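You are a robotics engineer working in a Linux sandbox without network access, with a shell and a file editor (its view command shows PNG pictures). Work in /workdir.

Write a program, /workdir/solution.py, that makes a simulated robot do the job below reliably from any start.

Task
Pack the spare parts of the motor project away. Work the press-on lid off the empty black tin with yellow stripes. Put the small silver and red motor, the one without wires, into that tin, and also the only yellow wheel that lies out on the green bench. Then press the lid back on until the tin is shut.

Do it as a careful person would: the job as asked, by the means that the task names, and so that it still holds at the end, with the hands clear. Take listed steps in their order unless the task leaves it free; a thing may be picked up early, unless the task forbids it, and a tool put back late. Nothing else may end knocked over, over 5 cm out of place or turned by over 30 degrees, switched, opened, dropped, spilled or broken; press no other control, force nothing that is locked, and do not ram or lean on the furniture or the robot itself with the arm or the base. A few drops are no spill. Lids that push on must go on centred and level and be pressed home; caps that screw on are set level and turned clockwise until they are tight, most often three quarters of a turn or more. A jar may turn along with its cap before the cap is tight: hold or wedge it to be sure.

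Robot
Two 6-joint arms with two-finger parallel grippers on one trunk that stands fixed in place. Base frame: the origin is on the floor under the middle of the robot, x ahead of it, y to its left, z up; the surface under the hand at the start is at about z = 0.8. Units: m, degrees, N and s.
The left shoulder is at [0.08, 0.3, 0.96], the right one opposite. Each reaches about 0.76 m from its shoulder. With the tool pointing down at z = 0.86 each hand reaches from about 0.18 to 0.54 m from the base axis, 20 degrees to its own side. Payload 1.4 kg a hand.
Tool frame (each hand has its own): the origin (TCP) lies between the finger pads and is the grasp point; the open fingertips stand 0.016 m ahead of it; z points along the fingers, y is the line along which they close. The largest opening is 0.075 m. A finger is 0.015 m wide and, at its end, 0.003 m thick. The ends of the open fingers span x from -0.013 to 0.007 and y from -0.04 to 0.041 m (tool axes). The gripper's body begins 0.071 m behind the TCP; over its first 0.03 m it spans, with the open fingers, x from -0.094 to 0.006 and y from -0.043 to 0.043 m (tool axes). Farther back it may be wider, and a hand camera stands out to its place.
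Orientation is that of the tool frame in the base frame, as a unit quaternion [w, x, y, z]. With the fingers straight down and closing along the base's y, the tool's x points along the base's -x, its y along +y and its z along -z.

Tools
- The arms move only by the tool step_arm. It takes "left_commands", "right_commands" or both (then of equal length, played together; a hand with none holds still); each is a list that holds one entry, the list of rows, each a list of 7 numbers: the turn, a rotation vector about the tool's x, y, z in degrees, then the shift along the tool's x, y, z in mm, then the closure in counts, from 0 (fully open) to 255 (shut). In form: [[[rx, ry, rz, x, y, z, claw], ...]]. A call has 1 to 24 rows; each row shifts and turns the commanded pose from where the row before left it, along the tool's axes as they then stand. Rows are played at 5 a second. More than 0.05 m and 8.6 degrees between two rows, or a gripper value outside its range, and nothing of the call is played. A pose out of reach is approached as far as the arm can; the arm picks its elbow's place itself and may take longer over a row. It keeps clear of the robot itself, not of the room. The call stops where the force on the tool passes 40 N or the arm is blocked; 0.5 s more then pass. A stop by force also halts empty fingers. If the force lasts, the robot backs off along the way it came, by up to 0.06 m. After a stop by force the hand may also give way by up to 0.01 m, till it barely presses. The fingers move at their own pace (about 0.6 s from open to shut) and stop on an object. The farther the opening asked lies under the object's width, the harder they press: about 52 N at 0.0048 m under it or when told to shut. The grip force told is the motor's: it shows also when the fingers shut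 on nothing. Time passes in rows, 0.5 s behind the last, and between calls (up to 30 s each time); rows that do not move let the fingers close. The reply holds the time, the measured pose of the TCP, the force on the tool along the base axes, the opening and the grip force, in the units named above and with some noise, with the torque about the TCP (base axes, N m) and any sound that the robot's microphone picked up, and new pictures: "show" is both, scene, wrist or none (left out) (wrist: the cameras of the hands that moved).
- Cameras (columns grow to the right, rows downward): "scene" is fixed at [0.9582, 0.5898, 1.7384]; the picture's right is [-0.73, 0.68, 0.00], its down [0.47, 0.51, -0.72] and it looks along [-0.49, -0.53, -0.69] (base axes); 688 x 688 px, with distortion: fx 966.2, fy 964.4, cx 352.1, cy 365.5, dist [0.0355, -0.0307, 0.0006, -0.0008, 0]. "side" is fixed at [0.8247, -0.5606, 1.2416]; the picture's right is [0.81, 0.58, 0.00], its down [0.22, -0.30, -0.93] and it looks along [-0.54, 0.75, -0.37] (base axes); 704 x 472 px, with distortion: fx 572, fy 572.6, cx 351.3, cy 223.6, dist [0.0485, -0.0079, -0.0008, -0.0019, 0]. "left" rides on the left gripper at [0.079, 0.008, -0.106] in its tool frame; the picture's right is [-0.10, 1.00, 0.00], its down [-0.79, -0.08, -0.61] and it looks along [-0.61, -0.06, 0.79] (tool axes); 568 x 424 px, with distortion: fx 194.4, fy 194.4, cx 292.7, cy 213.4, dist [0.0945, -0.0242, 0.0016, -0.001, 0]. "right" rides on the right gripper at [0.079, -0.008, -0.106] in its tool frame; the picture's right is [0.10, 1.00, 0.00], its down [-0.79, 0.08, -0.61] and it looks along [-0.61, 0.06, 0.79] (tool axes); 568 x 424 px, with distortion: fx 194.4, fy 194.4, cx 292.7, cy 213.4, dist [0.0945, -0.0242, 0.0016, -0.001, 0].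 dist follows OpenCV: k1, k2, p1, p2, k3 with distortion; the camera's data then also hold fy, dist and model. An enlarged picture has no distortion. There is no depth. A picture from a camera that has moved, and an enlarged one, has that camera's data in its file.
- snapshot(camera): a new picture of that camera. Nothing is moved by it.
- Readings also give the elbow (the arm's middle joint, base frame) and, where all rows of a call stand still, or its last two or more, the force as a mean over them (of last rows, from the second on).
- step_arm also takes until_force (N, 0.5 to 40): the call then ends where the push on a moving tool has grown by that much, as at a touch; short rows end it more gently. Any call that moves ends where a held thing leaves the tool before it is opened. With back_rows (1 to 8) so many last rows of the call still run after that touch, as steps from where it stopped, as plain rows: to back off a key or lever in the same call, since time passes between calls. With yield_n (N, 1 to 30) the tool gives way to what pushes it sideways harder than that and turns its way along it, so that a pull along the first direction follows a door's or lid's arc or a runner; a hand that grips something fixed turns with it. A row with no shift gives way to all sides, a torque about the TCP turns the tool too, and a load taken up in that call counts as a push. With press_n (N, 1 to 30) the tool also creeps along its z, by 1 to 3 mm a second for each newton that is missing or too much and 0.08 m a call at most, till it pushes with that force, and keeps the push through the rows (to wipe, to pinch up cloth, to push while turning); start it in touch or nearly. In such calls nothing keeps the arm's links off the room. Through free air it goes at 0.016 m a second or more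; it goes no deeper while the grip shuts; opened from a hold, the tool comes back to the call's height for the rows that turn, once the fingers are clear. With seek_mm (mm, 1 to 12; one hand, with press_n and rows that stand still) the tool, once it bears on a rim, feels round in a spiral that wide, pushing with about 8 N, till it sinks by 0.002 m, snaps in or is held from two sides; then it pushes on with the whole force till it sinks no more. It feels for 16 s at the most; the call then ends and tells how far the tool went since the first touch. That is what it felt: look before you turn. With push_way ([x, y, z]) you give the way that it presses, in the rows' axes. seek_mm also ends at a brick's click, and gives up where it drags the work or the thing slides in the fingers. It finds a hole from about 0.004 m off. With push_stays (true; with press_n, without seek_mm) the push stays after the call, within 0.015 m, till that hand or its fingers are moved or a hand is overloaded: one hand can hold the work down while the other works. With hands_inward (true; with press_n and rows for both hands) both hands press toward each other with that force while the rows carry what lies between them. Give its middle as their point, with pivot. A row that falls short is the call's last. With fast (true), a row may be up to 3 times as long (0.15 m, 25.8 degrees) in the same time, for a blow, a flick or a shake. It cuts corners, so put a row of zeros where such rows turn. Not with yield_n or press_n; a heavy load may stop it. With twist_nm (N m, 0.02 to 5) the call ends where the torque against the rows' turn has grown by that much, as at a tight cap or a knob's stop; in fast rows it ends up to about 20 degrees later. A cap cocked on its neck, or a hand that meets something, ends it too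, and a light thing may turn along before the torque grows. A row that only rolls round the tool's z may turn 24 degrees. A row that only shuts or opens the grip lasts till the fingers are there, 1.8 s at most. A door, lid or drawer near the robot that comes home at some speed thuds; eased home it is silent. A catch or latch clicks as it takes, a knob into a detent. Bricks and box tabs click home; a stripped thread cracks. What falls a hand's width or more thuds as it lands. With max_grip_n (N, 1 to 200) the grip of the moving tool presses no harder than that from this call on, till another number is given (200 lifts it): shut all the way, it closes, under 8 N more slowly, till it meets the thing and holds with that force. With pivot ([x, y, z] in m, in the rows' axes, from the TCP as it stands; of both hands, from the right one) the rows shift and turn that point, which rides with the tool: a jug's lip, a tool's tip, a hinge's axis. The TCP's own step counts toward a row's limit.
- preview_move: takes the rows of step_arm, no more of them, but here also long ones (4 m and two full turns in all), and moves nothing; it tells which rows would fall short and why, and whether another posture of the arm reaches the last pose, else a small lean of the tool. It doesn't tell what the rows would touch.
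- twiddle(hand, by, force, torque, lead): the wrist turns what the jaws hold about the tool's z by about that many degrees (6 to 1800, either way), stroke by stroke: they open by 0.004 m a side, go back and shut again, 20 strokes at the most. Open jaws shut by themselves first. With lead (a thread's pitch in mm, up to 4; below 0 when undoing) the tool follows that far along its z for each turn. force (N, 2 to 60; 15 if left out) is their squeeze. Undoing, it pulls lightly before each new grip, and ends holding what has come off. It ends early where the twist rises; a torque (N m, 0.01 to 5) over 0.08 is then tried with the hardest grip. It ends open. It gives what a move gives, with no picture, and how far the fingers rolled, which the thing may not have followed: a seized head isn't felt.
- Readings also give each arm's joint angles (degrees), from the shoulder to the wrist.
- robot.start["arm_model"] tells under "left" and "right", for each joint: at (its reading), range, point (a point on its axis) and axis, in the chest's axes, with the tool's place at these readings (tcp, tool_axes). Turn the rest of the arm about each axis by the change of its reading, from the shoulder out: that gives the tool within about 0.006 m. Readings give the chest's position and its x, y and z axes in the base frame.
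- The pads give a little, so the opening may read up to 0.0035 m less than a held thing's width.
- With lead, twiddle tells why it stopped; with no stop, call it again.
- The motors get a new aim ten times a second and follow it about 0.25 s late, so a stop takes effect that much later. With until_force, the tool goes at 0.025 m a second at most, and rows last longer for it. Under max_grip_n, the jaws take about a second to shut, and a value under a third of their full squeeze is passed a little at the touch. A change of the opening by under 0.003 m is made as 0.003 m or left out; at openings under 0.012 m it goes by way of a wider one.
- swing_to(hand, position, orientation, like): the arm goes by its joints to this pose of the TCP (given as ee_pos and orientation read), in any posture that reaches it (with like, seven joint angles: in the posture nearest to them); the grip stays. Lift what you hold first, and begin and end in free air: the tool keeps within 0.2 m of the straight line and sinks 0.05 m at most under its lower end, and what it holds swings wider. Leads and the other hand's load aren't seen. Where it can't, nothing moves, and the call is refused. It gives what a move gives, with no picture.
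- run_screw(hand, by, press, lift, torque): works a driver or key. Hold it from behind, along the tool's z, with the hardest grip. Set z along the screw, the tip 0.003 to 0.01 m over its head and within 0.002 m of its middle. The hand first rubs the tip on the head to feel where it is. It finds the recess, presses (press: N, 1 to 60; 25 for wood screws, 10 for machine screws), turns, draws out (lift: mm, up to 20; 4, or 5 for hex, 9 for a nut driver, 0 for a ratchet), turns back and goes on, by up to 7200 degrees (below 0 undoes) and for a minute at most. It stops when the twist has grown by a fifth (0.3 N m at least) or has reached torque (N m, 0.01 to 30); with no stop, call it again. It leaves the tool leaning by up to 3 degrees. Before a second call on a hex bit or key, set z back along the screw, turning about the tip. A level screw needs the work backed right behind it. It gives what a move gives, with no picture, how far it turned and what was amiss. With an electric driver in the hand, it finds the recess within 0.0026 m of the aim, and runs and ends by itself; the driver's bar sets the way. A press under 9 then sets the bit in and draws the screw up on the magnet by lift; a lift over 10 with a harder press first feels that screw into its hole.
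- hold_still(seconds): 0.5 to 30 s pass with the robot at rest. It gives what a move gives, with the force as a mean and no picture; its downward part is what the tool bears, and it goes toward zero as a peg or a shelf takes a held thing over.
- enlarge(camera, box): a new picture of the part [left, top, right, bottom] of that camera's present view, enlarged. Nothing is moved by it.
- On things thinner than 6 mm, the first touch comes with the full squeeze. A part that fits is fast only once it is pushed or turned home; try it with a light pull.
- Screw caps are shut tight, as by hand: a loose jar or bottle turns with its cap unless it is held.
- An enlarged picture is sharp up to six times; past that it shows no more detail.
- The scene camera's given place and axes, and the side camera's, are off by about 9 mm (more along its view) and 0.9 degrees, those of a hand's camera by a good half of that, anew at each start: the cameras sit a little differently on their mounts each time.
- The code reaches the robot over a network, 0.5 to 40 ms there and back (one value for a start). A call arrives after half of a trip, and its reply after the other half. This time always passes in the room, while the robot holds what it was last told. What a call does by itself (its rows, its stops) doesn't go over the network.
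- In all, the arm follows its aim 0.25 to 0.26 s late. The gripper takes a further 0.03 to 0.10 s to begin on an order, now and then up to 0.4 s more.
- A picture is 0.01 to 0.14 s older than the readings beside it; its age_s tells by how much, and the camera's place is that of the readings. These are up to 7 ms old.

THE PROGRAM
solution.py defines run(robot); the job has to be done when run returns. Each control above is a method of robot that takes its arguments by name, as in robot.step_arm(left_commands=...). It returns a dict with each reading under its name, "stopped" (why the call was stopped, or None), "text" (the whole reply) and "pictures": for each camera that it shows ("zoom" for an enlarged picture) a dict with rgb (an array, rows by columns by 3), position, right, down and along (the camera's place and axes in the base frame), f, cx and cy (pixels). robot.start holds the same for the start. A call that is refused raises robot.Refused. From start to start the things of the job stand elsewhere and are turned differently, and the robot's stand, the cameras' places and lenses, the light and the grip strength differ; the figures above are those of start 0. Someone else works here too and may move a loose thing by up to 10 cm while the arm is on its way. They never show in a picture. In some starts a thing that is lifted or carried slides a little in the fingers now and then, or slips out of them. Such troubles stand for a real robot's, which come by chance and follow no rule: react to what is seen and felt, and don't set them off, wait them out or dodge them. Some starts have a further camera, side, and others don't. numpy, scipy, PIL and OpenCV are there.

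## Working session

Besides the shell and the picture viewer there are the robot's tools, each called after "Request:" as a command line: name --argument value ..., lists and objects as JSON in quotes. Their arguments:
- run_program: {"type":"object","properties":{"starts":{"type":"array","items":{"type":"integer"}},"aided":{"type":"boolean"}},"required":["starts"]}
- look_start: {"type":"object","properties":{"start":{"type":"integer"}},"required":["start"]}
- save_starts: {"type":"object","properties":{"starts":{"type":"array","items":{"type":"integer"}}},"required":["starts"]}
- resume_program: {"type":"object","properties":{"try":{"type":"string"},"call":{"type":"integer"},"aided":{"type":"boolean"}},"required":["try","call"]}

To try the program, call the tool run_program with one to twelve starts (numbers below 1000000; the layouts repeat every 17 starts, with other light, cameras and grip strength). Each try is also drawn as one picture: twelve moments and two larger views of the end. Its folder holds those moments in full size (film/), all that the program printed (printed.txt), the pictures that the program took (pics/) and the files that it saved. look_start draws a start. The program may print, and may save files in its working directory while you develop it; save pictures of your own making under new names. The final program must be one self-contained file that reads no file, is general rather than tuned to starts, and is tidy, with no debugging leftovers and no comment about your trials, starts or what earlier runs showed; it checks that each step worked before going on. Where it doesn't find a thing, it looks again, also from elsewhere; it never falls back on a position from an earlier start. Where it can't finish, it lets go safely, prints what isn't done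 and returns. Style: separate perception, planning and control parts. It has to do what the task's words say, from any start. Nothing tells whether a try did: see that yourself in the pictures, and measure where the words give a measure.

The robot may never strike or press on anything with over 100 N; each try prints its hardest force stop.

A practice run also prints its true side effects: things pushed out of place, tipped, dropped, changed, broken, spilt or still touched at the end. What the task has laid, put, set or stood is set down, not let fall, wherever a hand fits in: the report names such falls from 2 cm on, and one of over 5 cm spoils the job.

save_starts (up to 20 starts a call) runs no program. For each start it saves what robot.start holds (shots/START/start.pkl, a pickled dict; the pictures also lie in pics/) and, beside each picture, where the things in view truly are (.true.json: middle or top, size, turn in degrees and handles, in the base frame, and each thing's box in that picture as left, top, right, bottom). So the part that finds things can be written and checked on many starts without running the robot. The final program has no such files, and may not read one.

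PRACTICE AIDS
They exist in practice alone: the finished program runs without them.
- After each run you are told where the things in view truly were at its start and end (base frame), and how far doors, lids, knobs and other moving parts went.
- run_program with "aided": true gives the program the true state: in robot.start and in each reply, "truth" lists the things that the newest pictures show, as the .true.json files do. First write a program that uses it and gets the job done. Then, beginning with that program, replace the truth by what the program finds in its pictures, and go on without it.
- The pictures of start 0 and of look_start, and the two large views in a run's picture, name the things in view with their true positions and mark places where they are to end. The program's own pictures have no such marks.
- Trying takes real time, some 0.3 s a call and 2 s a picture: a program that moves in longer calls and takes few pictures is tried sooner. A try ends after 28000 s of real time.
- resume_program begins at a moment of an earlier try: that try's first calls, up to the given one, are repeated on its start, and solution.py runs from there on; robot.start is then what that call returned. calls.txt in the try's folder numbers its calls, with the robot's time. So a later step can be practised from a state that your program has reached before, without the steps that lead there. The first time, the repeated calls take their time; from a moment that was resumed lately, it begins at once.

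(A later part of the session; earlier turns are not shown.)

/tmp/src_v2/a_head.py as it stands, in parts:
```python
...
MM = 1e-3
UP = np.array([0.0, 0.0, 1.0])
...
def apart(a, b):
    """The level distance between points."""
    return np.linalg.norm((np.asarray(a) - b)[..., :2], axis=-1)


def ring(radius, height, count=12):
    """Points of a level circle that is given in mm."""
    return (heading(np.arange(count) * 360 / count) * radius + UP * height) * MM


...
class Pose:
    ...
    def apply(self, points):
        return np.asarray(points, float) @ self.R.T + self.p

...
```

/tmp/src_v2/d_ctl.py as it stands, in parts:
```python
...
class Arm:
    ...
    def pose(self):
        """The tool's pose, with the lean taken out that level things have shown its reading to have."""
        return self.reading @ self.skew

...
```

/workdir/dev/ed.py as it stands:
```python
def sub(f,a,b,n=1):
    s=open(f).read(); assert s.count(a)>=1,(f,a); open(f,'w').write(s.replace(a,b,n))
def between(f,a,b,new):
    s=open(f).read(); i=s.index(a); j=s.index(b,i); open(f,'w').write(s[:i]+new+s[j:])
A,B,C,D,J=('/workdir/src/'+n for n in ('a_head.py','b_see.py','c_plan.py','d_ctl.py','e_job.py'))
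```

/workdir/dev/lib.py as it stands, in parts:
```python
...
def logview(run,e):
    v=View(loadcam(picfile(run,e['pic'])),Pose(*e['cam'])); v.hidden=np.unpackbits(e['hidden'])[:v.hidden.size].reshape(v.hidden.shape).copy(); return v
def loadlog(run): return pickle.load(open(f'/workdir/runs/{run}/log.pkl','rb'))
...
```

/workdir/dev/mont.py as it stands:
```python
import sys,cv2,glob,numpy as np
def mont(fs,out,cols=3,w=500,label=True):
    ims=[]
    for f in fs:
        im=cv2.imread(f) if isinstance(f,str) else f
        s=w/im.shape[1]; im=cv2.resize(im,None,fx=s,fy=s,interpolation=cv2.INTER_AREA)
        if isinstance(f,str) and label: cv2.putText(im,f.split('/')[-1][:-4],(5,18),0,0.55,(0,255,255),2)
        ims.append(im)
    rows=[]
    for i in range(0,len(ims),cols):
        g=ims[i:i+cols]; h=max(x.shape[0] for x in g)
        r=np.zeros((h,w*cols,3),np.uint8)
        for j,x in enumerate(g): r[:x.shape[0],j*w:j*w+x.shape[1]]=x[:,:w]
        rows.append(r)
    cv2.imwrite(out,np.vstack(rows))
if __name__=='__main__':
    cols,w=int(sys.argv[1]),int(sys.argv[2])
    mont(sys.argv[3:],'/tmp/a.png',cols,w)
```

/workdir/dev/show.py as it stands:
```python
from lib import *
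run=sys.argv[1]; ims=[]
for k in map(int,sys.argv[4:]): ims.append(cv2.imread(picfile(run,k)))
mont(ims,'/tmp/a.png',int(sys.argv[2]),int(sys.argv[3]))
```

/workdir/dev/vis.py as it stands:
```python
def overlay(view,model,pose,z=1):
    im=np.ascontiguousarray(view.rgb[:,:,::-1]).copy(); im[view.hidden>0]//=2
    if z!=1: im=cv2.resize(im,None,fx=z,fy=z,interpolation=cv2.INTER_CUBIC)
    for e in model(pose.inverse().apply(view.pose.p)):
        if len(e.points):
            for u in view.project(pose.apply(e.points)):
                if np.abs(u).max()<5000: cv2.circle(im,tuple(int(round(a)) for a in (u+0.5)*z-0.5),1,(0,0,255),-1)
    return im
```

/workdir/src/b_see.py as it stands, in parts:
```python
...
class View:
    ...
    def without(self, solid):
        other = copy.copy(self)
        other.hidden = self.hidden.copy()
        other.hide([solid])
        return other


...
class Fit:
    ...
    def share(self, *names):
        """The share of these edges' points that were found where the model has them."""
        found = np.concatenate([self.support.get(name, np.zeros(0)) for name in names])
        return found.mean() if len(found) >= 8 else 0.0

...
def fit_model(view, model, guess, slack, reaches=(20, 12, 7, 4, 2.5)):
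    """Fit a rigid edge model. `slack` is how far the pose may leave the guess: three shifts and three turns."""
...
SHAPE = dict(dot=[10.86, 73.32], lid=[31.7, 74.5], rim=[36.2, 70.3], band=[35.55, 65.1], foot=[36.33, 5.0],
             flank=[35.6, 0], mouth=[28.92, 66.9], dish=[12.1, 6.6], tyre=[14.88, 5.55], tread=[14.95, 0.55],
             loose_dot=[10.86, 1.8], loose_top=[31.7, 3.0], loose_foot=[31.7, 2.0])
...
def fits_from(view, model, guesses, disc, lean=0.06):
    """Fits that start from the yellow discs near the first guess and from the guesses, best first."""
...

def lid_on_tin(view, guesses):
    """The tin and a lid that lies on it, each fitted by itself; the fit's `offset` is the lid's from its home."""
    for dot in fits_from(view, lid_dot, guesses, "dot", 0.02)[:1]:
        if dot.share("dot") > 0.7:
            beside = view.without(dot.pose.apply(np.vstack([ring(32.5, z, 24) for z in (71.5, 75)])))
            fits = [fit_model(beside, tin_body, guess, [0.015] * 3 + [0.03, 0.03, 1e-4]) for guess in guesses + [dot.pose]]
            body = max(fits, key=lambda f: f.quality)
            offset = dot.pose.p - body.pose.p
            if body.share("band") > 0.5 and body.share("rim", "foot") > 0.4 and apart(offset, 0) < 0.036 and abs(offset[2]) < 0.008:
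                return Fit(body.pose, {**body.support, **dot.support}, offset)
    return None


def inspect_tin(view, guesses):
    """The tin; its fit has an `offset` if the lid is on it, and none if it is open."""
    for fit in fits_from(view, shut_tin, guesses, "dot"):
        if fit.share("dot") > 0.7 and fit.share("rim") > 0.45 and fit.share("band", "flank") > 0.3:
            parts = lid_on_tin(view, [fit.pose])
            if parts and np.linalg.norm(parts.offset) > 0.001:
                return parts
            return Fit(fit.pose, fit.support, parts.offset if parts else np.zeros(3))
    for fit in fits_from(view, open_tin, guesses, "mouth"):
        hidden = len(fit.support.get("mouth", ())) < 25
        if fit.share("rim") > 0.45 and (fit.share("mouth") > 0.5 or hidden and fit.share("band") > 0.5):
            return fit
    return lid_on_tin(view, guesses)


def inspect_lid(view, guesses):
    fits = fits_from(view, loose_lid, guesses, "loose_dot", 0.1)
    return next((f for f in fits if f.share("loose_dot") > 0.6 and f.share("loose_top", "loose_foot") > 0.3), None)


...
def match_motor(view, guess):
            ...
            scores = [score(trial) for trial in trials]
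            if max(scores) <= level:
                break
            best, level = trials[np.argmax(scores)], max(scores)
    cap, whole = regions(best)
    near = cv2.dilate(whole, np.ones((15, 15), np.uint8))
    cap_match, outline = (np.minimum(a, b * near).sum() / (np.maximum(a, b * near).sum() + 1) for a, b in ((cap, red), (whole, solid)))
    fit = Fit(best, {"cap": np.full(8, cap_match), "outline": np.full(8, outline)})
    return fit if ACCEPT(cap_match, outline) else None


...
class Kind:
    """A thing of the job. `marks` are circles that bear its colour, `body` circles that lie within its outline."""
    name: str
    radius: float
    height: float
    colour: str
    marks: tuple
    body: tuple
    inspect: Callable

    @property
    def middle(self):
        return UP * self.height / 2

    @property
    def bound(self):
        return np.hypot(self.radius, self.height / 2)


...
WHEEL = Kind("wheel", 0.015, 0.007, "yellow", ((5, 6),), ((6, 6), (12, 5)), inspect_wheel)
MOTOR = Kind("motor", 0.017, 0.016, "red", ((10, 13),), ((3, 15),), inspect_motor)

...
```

View /workdir/start0/pics/000_scene.png

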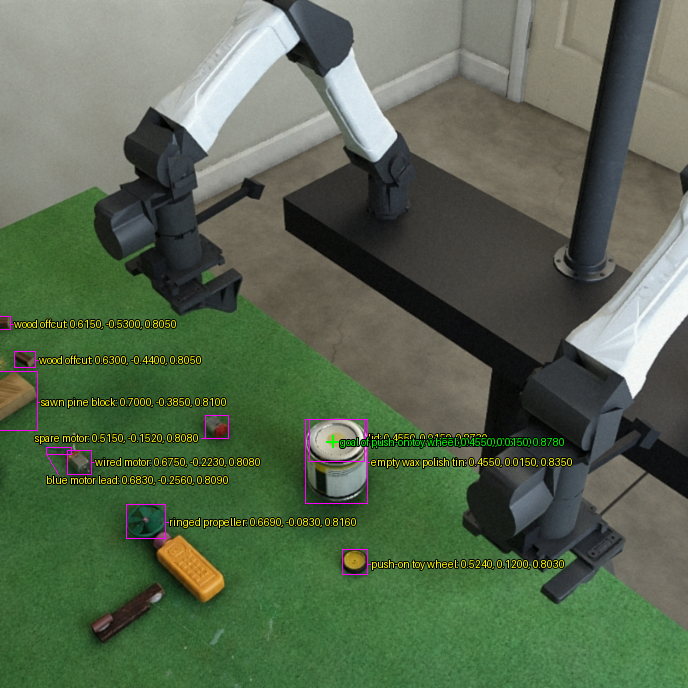

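```bash
cd /workdir; PYTHONPATH=dev python3 - <<'E'
from ed import *
sub(B,'return fit if ACCEPT(cap_match, outline) else None','return fit if cap_match > 0.25 and outline > 0.5 else None')
between(B,'def lid_on_tin','def inspect_lid','''def lid_on_tin(view, guesses):
    """The tin and a lid that lies on it, each fitted by itself; the fit's `offset` is the lid's from its home."""
    for dot in fits_from(view, lid_dot, guesses, "dot", 0.02)[:1]:
        if dot.share("dot") > 0.7:
            beside = view.without(dot.pose.apply(np.vstack([ring(32.5, z, 24) for z in (71.5, 75)])))
            fits = [fit_model(beside, tin_body, guess, [0.015] * 3 + [0.03, 0.03, 1e-4]) for guess in guesses + [dot.pose]]
            body, middle = max(fits, key=lambda f: f.quality), UP * SHAPE["dot"][1] * MM
            offset = dot.pose.apply(middle) - body.pose.apply(middle)
            if body.share("band") > 0.5 and body.share("rim", "foot") > 0.4 and apart(offset, 0) < 0.036 and abs(offset[2]) < 0.008:
                return Fit(body.pose, {**body.support, **dot.support}, offset)
    return None


def inspect_tin(view, guesses):
    """The tin; its fit has an `offset` if the lid is on it, and none if it is open."""
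    for fit in fits_from(view, shut_tin, guesses, "dot"):
        if fit.share("dot") > 0.7 and fit.share("rim") > 0.45 and fit.share("band", "flank") > 0.3:
            parts = lid_on_tin(view, [fit.pose])
            if parts and np.linalg.norm(parts.offset) > 0.001:
                return parts
            return Fit(fit.pose, fit.support, parts.offset if parts else np.zeros(3))
    for fit in fits_from(view, open_tin, guesses, "mouth"):
        hidden = len(fit.support.get("mouth", ())) < 25
        if fit.share("rim") > 0.45 and (fit.share("mouth") > 0.5 or hidden and fit.share("band") > 0.5):
            return lid_on_tin(view, [fit.pose]) or fit
    return lid_on_tin(view, guesses)


''')
sub(B,'''    """A thing of the job. `marks` are circles that bear its colour, `body` circles that lie within its outline."""''','''    """A thing of the job. `marks` are circles that bear its colour, `body` circles that lie within its outline;
    `proof` is the quality of fit that tells it from other things where it is not expected."""''')
sub(B,'''    inspect: Callable

''','''    inspect: Callable
    proof: float = 0.0

''')
sub(B,'((3, 15),), inspect_motor)','((3, 15),), inspect_motor, 0.66)')
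E
cd dev; cat > t_off2.py <<'E'
from lib import *
from multiprocessing import Pool
def one(a):
    run,e=a
    v=logview(run,e); T=e['truth']
    t=np.array(T['lid']['centre'])-T['empty wax polish tin']['centre']-[0,0,0.038]
    f=inspect_tin(v,[Pose(*e['guess'])])
    return run,e['pic'],t*1000,(None if f is None else 'open' if f.offset is None else f.offset*1000),e['load']
jobs=[]
for run in ['033_start0','033_start1','033_start4','033_start5','034_start0','034_start4','034_start5','034_start9']:
    E=[e for e in loadlog(run) if e['kind']=='tin' and e['tool'] is not None and 'lid' in e['truth']]
    for i,e in enumerate(E):
        T=e['truth']; t=np.array(T['lid']['centre'])-T['empty wax polish tin']['centre']-[0,0,0.038]
        if i%6==0 or (np.abs(t).max()>0.0015 and not e['load']): jobs.append((run,e))
print(len(jobs))
with Pool(os.cpu_count()) as p: R=p.map(one,jobs)
z=[]
for run,k,t,o,l in R:
    if isinstance(o,np.ndarray) and np.abs(t).max()<1.5: z.append(o)
    elif not(isinstance(o,str) and l): print(run,k,t.round(),o if not isinstance(o,np.ndarray) else o.round(1),l)
z=np.array(z); print(len(z),z.mean(0),z.std(0),np.abs(z).max(0))
E
nproc; time python3 t_off2.py | tail -70
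```

```text
2Traceback (most recent call last):
  File "/workdir/dev/t_off2.py", line 11, in <module>
    E=[e for e in loadlog(run) if e['kind']=='tin' and e['tool'] is not None and 'lid' in e['truth']]
                  ~~~~~~~^^^^^
  File "/workdir/dev/lib.py", line 20, in loadlog
    def loadlog(run): return pickle.load(open(f'/workdir/runs/{run}/log.pkl','rb'))
                                         ~~~~^^^^^^^^^^^^^^^^^^^^^^^^^^^^^^^^^^^^^
FileNotFoundError: [Errno 2] No such file or directory: '/workdir/runs/034_start0/log.pkl'

real	0m0.881s
user	0m0.727s
sys	0m0.065s
```

```bash
cd /workdir/dev; ls ../runs/03[34]*/log.pkl; sed -i "s/^for run in \[.*/for run in [f.split('\/')[-2] for f in sorted(glob.glob('\/workdir\/runs\/03[34]*\/log.pkl'))]:/" t_off2.py; time python3 t_off2.py | tail -70
```

```text
../runs/033_start0/log.pkl
../runs/033_start1/log.pkl
../runs/033_start4/log.pkl
../runs/033_start5/log.pkl
../runs/034_start4/log.pkl
../runs/034_start5/log.pkl
../runs/034_start9/log.pkl
034_start9 130 [ 26. -44. -40.] open None
034_start9 131 [ 26. -44. -40.] open None
034_start9 132 [ 25. -44. -40.] open None
034_start9 133 [ 25. -44. -40.] open None
034_start9 134 [ 25. -43. -40.] open None
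034_start9 135 [ 25. -43. -40.] open None
034_start9 136 [ 25. -44. -40.] open None
034_start9 137 [ 25. -44. -40.] open None
034_start9 138 [ 25. -44. -40.] open None
034_start9 139 [ 25. -44. -40.] open None
034_start9 140 [ 25. -43. -40.] open None
034_start9 141 [ 25. -43. -40.] open None
034_start9 142 [ 25. -43. -40.] open None
034_start9 143 [ 24. -44. -40.] open None
034_start9 144 [ 24. -44. -40.] open None
034_start9 145 [ 24. -44. -40.] open None
034_start9 146 [ 24. -44. -40.] open None
034_start9 147 [ 23. -44. -40.] open None
034_start9 148 [ 23. -44. -40.] open None
034_start9 149 [ 23. -43. -39.] open None
034_start9 150 [ 23. -43. -39.] open None
034_start9 151 [ 23. -43. -39.] open None
034_start9 152 [ 23. -43. -39.] open None
034_start9 153 [ 23. -44. -40.] open None
034_start9 154 [ 23. -44. -40.] open None
034_start9 155 [ 23. -44. -40.] open None
034_start9 156 [ 23. -44. -40.] open None
034_start9 157 [ 23. -44. -40.] open None
034_start9 158 [ 23. -44. -40.] open None
034_start9 159 [ 23. -44. -40.] open None
034_start9 160 [ 23. -44. -40.] open None
034_start9 165 [ 23. -44. -40.] open None
034_start9 166 [ 23. -44. -40.] open None
034_start9 167 [ 23. -44. -40.] open None
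034_start9 168 [ 23. -44. -40.] open None
034_start9 173 [ 20. -45. -39.] open None
034_start9 174 [ 20. -45. -39.] open None
034_start9 175 [ 20. -45. -39.] open None
034_start9 176 [ 20. -45. -39.] open None
034_start9 177 [ 19. -45. -39.] open None
034_start9 178 [ 19. -45. -39.] open None
034_start9 179 [ 19. -45. -39.] open None
034_start9 180 [ 18. -46. -40.] open None
034_start9 181 [ 18. -46. -40.] open None
034_start9 182 [ 18. -46. -40.] open None
034_start9 183 [ 18. -46. -40.] open None
034_start9 184 [ 18. -46. -40.] open None
034_start9 189 [ 18. -46. -40.] open None
034_start9 190 [ 18. -46. -40.] open None
034_start9 191 [ 18. -46. -40.] open None
034_start9 196 [ 19. -46. -39.] open None
034_start9 197 [ 19. -46. -39.] open None
034_start9 198 [ 19. -46. -39.] open None
034_start9 199 [ 18. -46. -39.] open None
034_start9 200 [ 18. -45. -39.] open None
034_start9 201 [ 18. -45. -39.] open None
034_start9 202 [ 18. -45. -39.] open None
034_start9 203 [ 18. -45. -39.] open None
034_start9 204 [ 18. -45. -39.] open None
034_start9 209 [ 15. -45. -39.] open None
034_start9 210 [ 15. -45. -39.] open None
034_start9 211 [ 15. -45. -39.] open None
034_start9 212 [ 15. -45. -39.] open None
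034_start9 217 [ 15. -43. -39.] open None
034_start9 218 [ 15. -43. -39.] open None
034_start9 219 [ 15. -43. -39.] open None
034_start9 220 [ 15. -43. -39.] open None
034_start9 221 [ 14. -45. -39.] open None
034_start9 226 [ 13. -45. -39.] open None
15 [-0.421  0.222  0.443] [0.249 0.204 0.332] [0.882 0.647 1.176]
real	1m22.270s
user	2m25.343s
sys	0m2.073s
```

```bash
cd /workdir/dev; sed -i "s/(np.abs(t).max()>0.0015 and not e\['load'\])/(0.0015<np.abs(t).max()<0.035 and not e['load'] and i%2==0)/" t_off2.py; time python3 t_off2.py | grep -v "\-[34][09].\] open" | awk 'NR%2==0' | head -70; python3 show.py 034_start9 3 500 128 129 130
```

```text
034_start4 22 [1. 0. 2.] [-0.1  0.1  1.5] None
034_start4 44 [0. 0. 2.] [-0.2  0.4  1.6] None
034_start4 70 [1. 0. 2.] [-0.4  0.2  1.7] None
034_start4 129 [0. 0. 2.] [-0.5  0.   1.8] None
034_start4 166 [0. 0. 2.] [0.2 0.1 1.2] None
034_start4 194 [ 5. -2.  0.] [ 4.2 -2.1 -0.3] None
034_start4 198 [ 5. -4.  0.] [ 4.1 -3.9 -0.2] None
034_start4 202 [ 6. -5.  0.] [ 5.  -4.7 -0.1] None
034_start4 206 [14. -8.  0.] [13.  -8.4 -0.5] None
034_start4 214 [18. -8.  0.] [17.1 -8.2 -1.7] None
034_start4 218 [ 17. -13.   0.] [ 16.  -12.8  -1.8] None
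034_start4 222 [ 19. -13.   0.] [ 18.2 -11.8  -0.4] None
034_start4 230 [ 19. -13.   0.] [ 17.8 -12.   -0.2] None
034_start4 234 [21. -9.  0.] [19.8 -8.8  0.3] None
034_start4 242 [ 21. -10.   0.] [20.5 -9.1 -1.1] None
034_start4 246 [ 20. -14.   0.] [ 19.1 -14.   -1.4] None
034_start4 250 [ 20. -15.   0.] [ 19.1 -13.9  -0.3] None
034_start4 254 [ 23. -12.   0.] [ 21.4 -11.7  -0.3] None
034_start4 258 [ 23. -13.   0.] [ 22.  -12.6  -0.1] None
034_start4 264 [ 22. -13.   0.] None None
034_start4 270 [ 22. -13.   0.] [ 22.4 -13.2  -0.8] None
034_start5 41 [0. 0. 2.] [ 1.  -0.6 -0.5] None
034_start5 77 [ 6. -1.  0.] [ 6.7 -0.7 -2.4] None
034_start5 81 [6. 0. 0.] [ 6.4 -1.2 -1.3] None
034_start5 85 [ 6. -1.  0.] [ 6.3 -1.1 -1.3] None
034_start5 89 [ 9. -1.  0.] [ 8.1 -1.1 -0.9] None
034_start5 93 [18. -8.  0.] [17.7 -7.7 -0.8] None
034_start5 99 [18. -8.  0.] [17.2 -7.4 -0.7] None
034_start5 109 [17. -7.  0.] None None
034_start5 117 [16. -8.  0.] [17.2 -7.8 -2.8] None
034_start5 121 [ 21. -10.   0.] [20.6 -9.8 -2.4] None
034_start5 125 [23. -8.  0.] [23.  -8.1 -1.3] None
034_start5 131 [25. -7.  0.] [24.2 -7.2 -1.2] None
034_start5 135 [23. -9.  0.] [21.6 -9.7 -0.5] None
034_start5 139 [ 23. -13.  -2.] [24.1 -6.4 -1.2] None
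034_start5 147 [ 69.  12. -71.] open None
034_start5 163 [ 70.  13. -71.] open None
034_start5 175 [ 70.  14. -71.] open None
034_start5 187 [ 72.  18. -71.] open None
034_start5 203 [ 68.  19. -71.] open None
034_start5 215 [ 68.  22. -71.] open None
034_start9 33 [ 15. -13.   0.] [ 16.5 -12.   -2. ] None
034_start9 37 [ 19. -17.   0.] [ 20.6 -15.5  -0.9] None
034_start9 41 [ 21. -15.   0.] [ 22.7 -14.6  -1.4] None
034_start9 49 [ 21. -16.   0.] [ 21.3 -13.7  -1.5] None
034_start9 53 [ 20. -15.   0.] [ 21.1 -13.8  -1. ] None
034_start9 57 [ 20. -15.   0.] [ 21.9 -14.4  -1.4] None
034_start9 65 [ 20. -15.   0.] [ 21.8 -14.3  -1.3] None
034_start9 69 [ 17. -15.   0.] [ 18.8 -15.3  -1.3] None
034_start9 77 [ 12. -17.   0.] [ 13.6 -15.5  -1.1] None
034_start9 87 [ 13. -16.   0.] [ 13.5 -15.3  -1. ] None
034_start9 91 [ 16. -18.   0.] [ 16.  -16.3  -0.4] None
034_start9 99 [ 31. -45. -41.] open None
034_start9 115 [ 28. -43. -41.] open None
real	0m32.384s
user	1m0.320s
sys	0m0.895s
```

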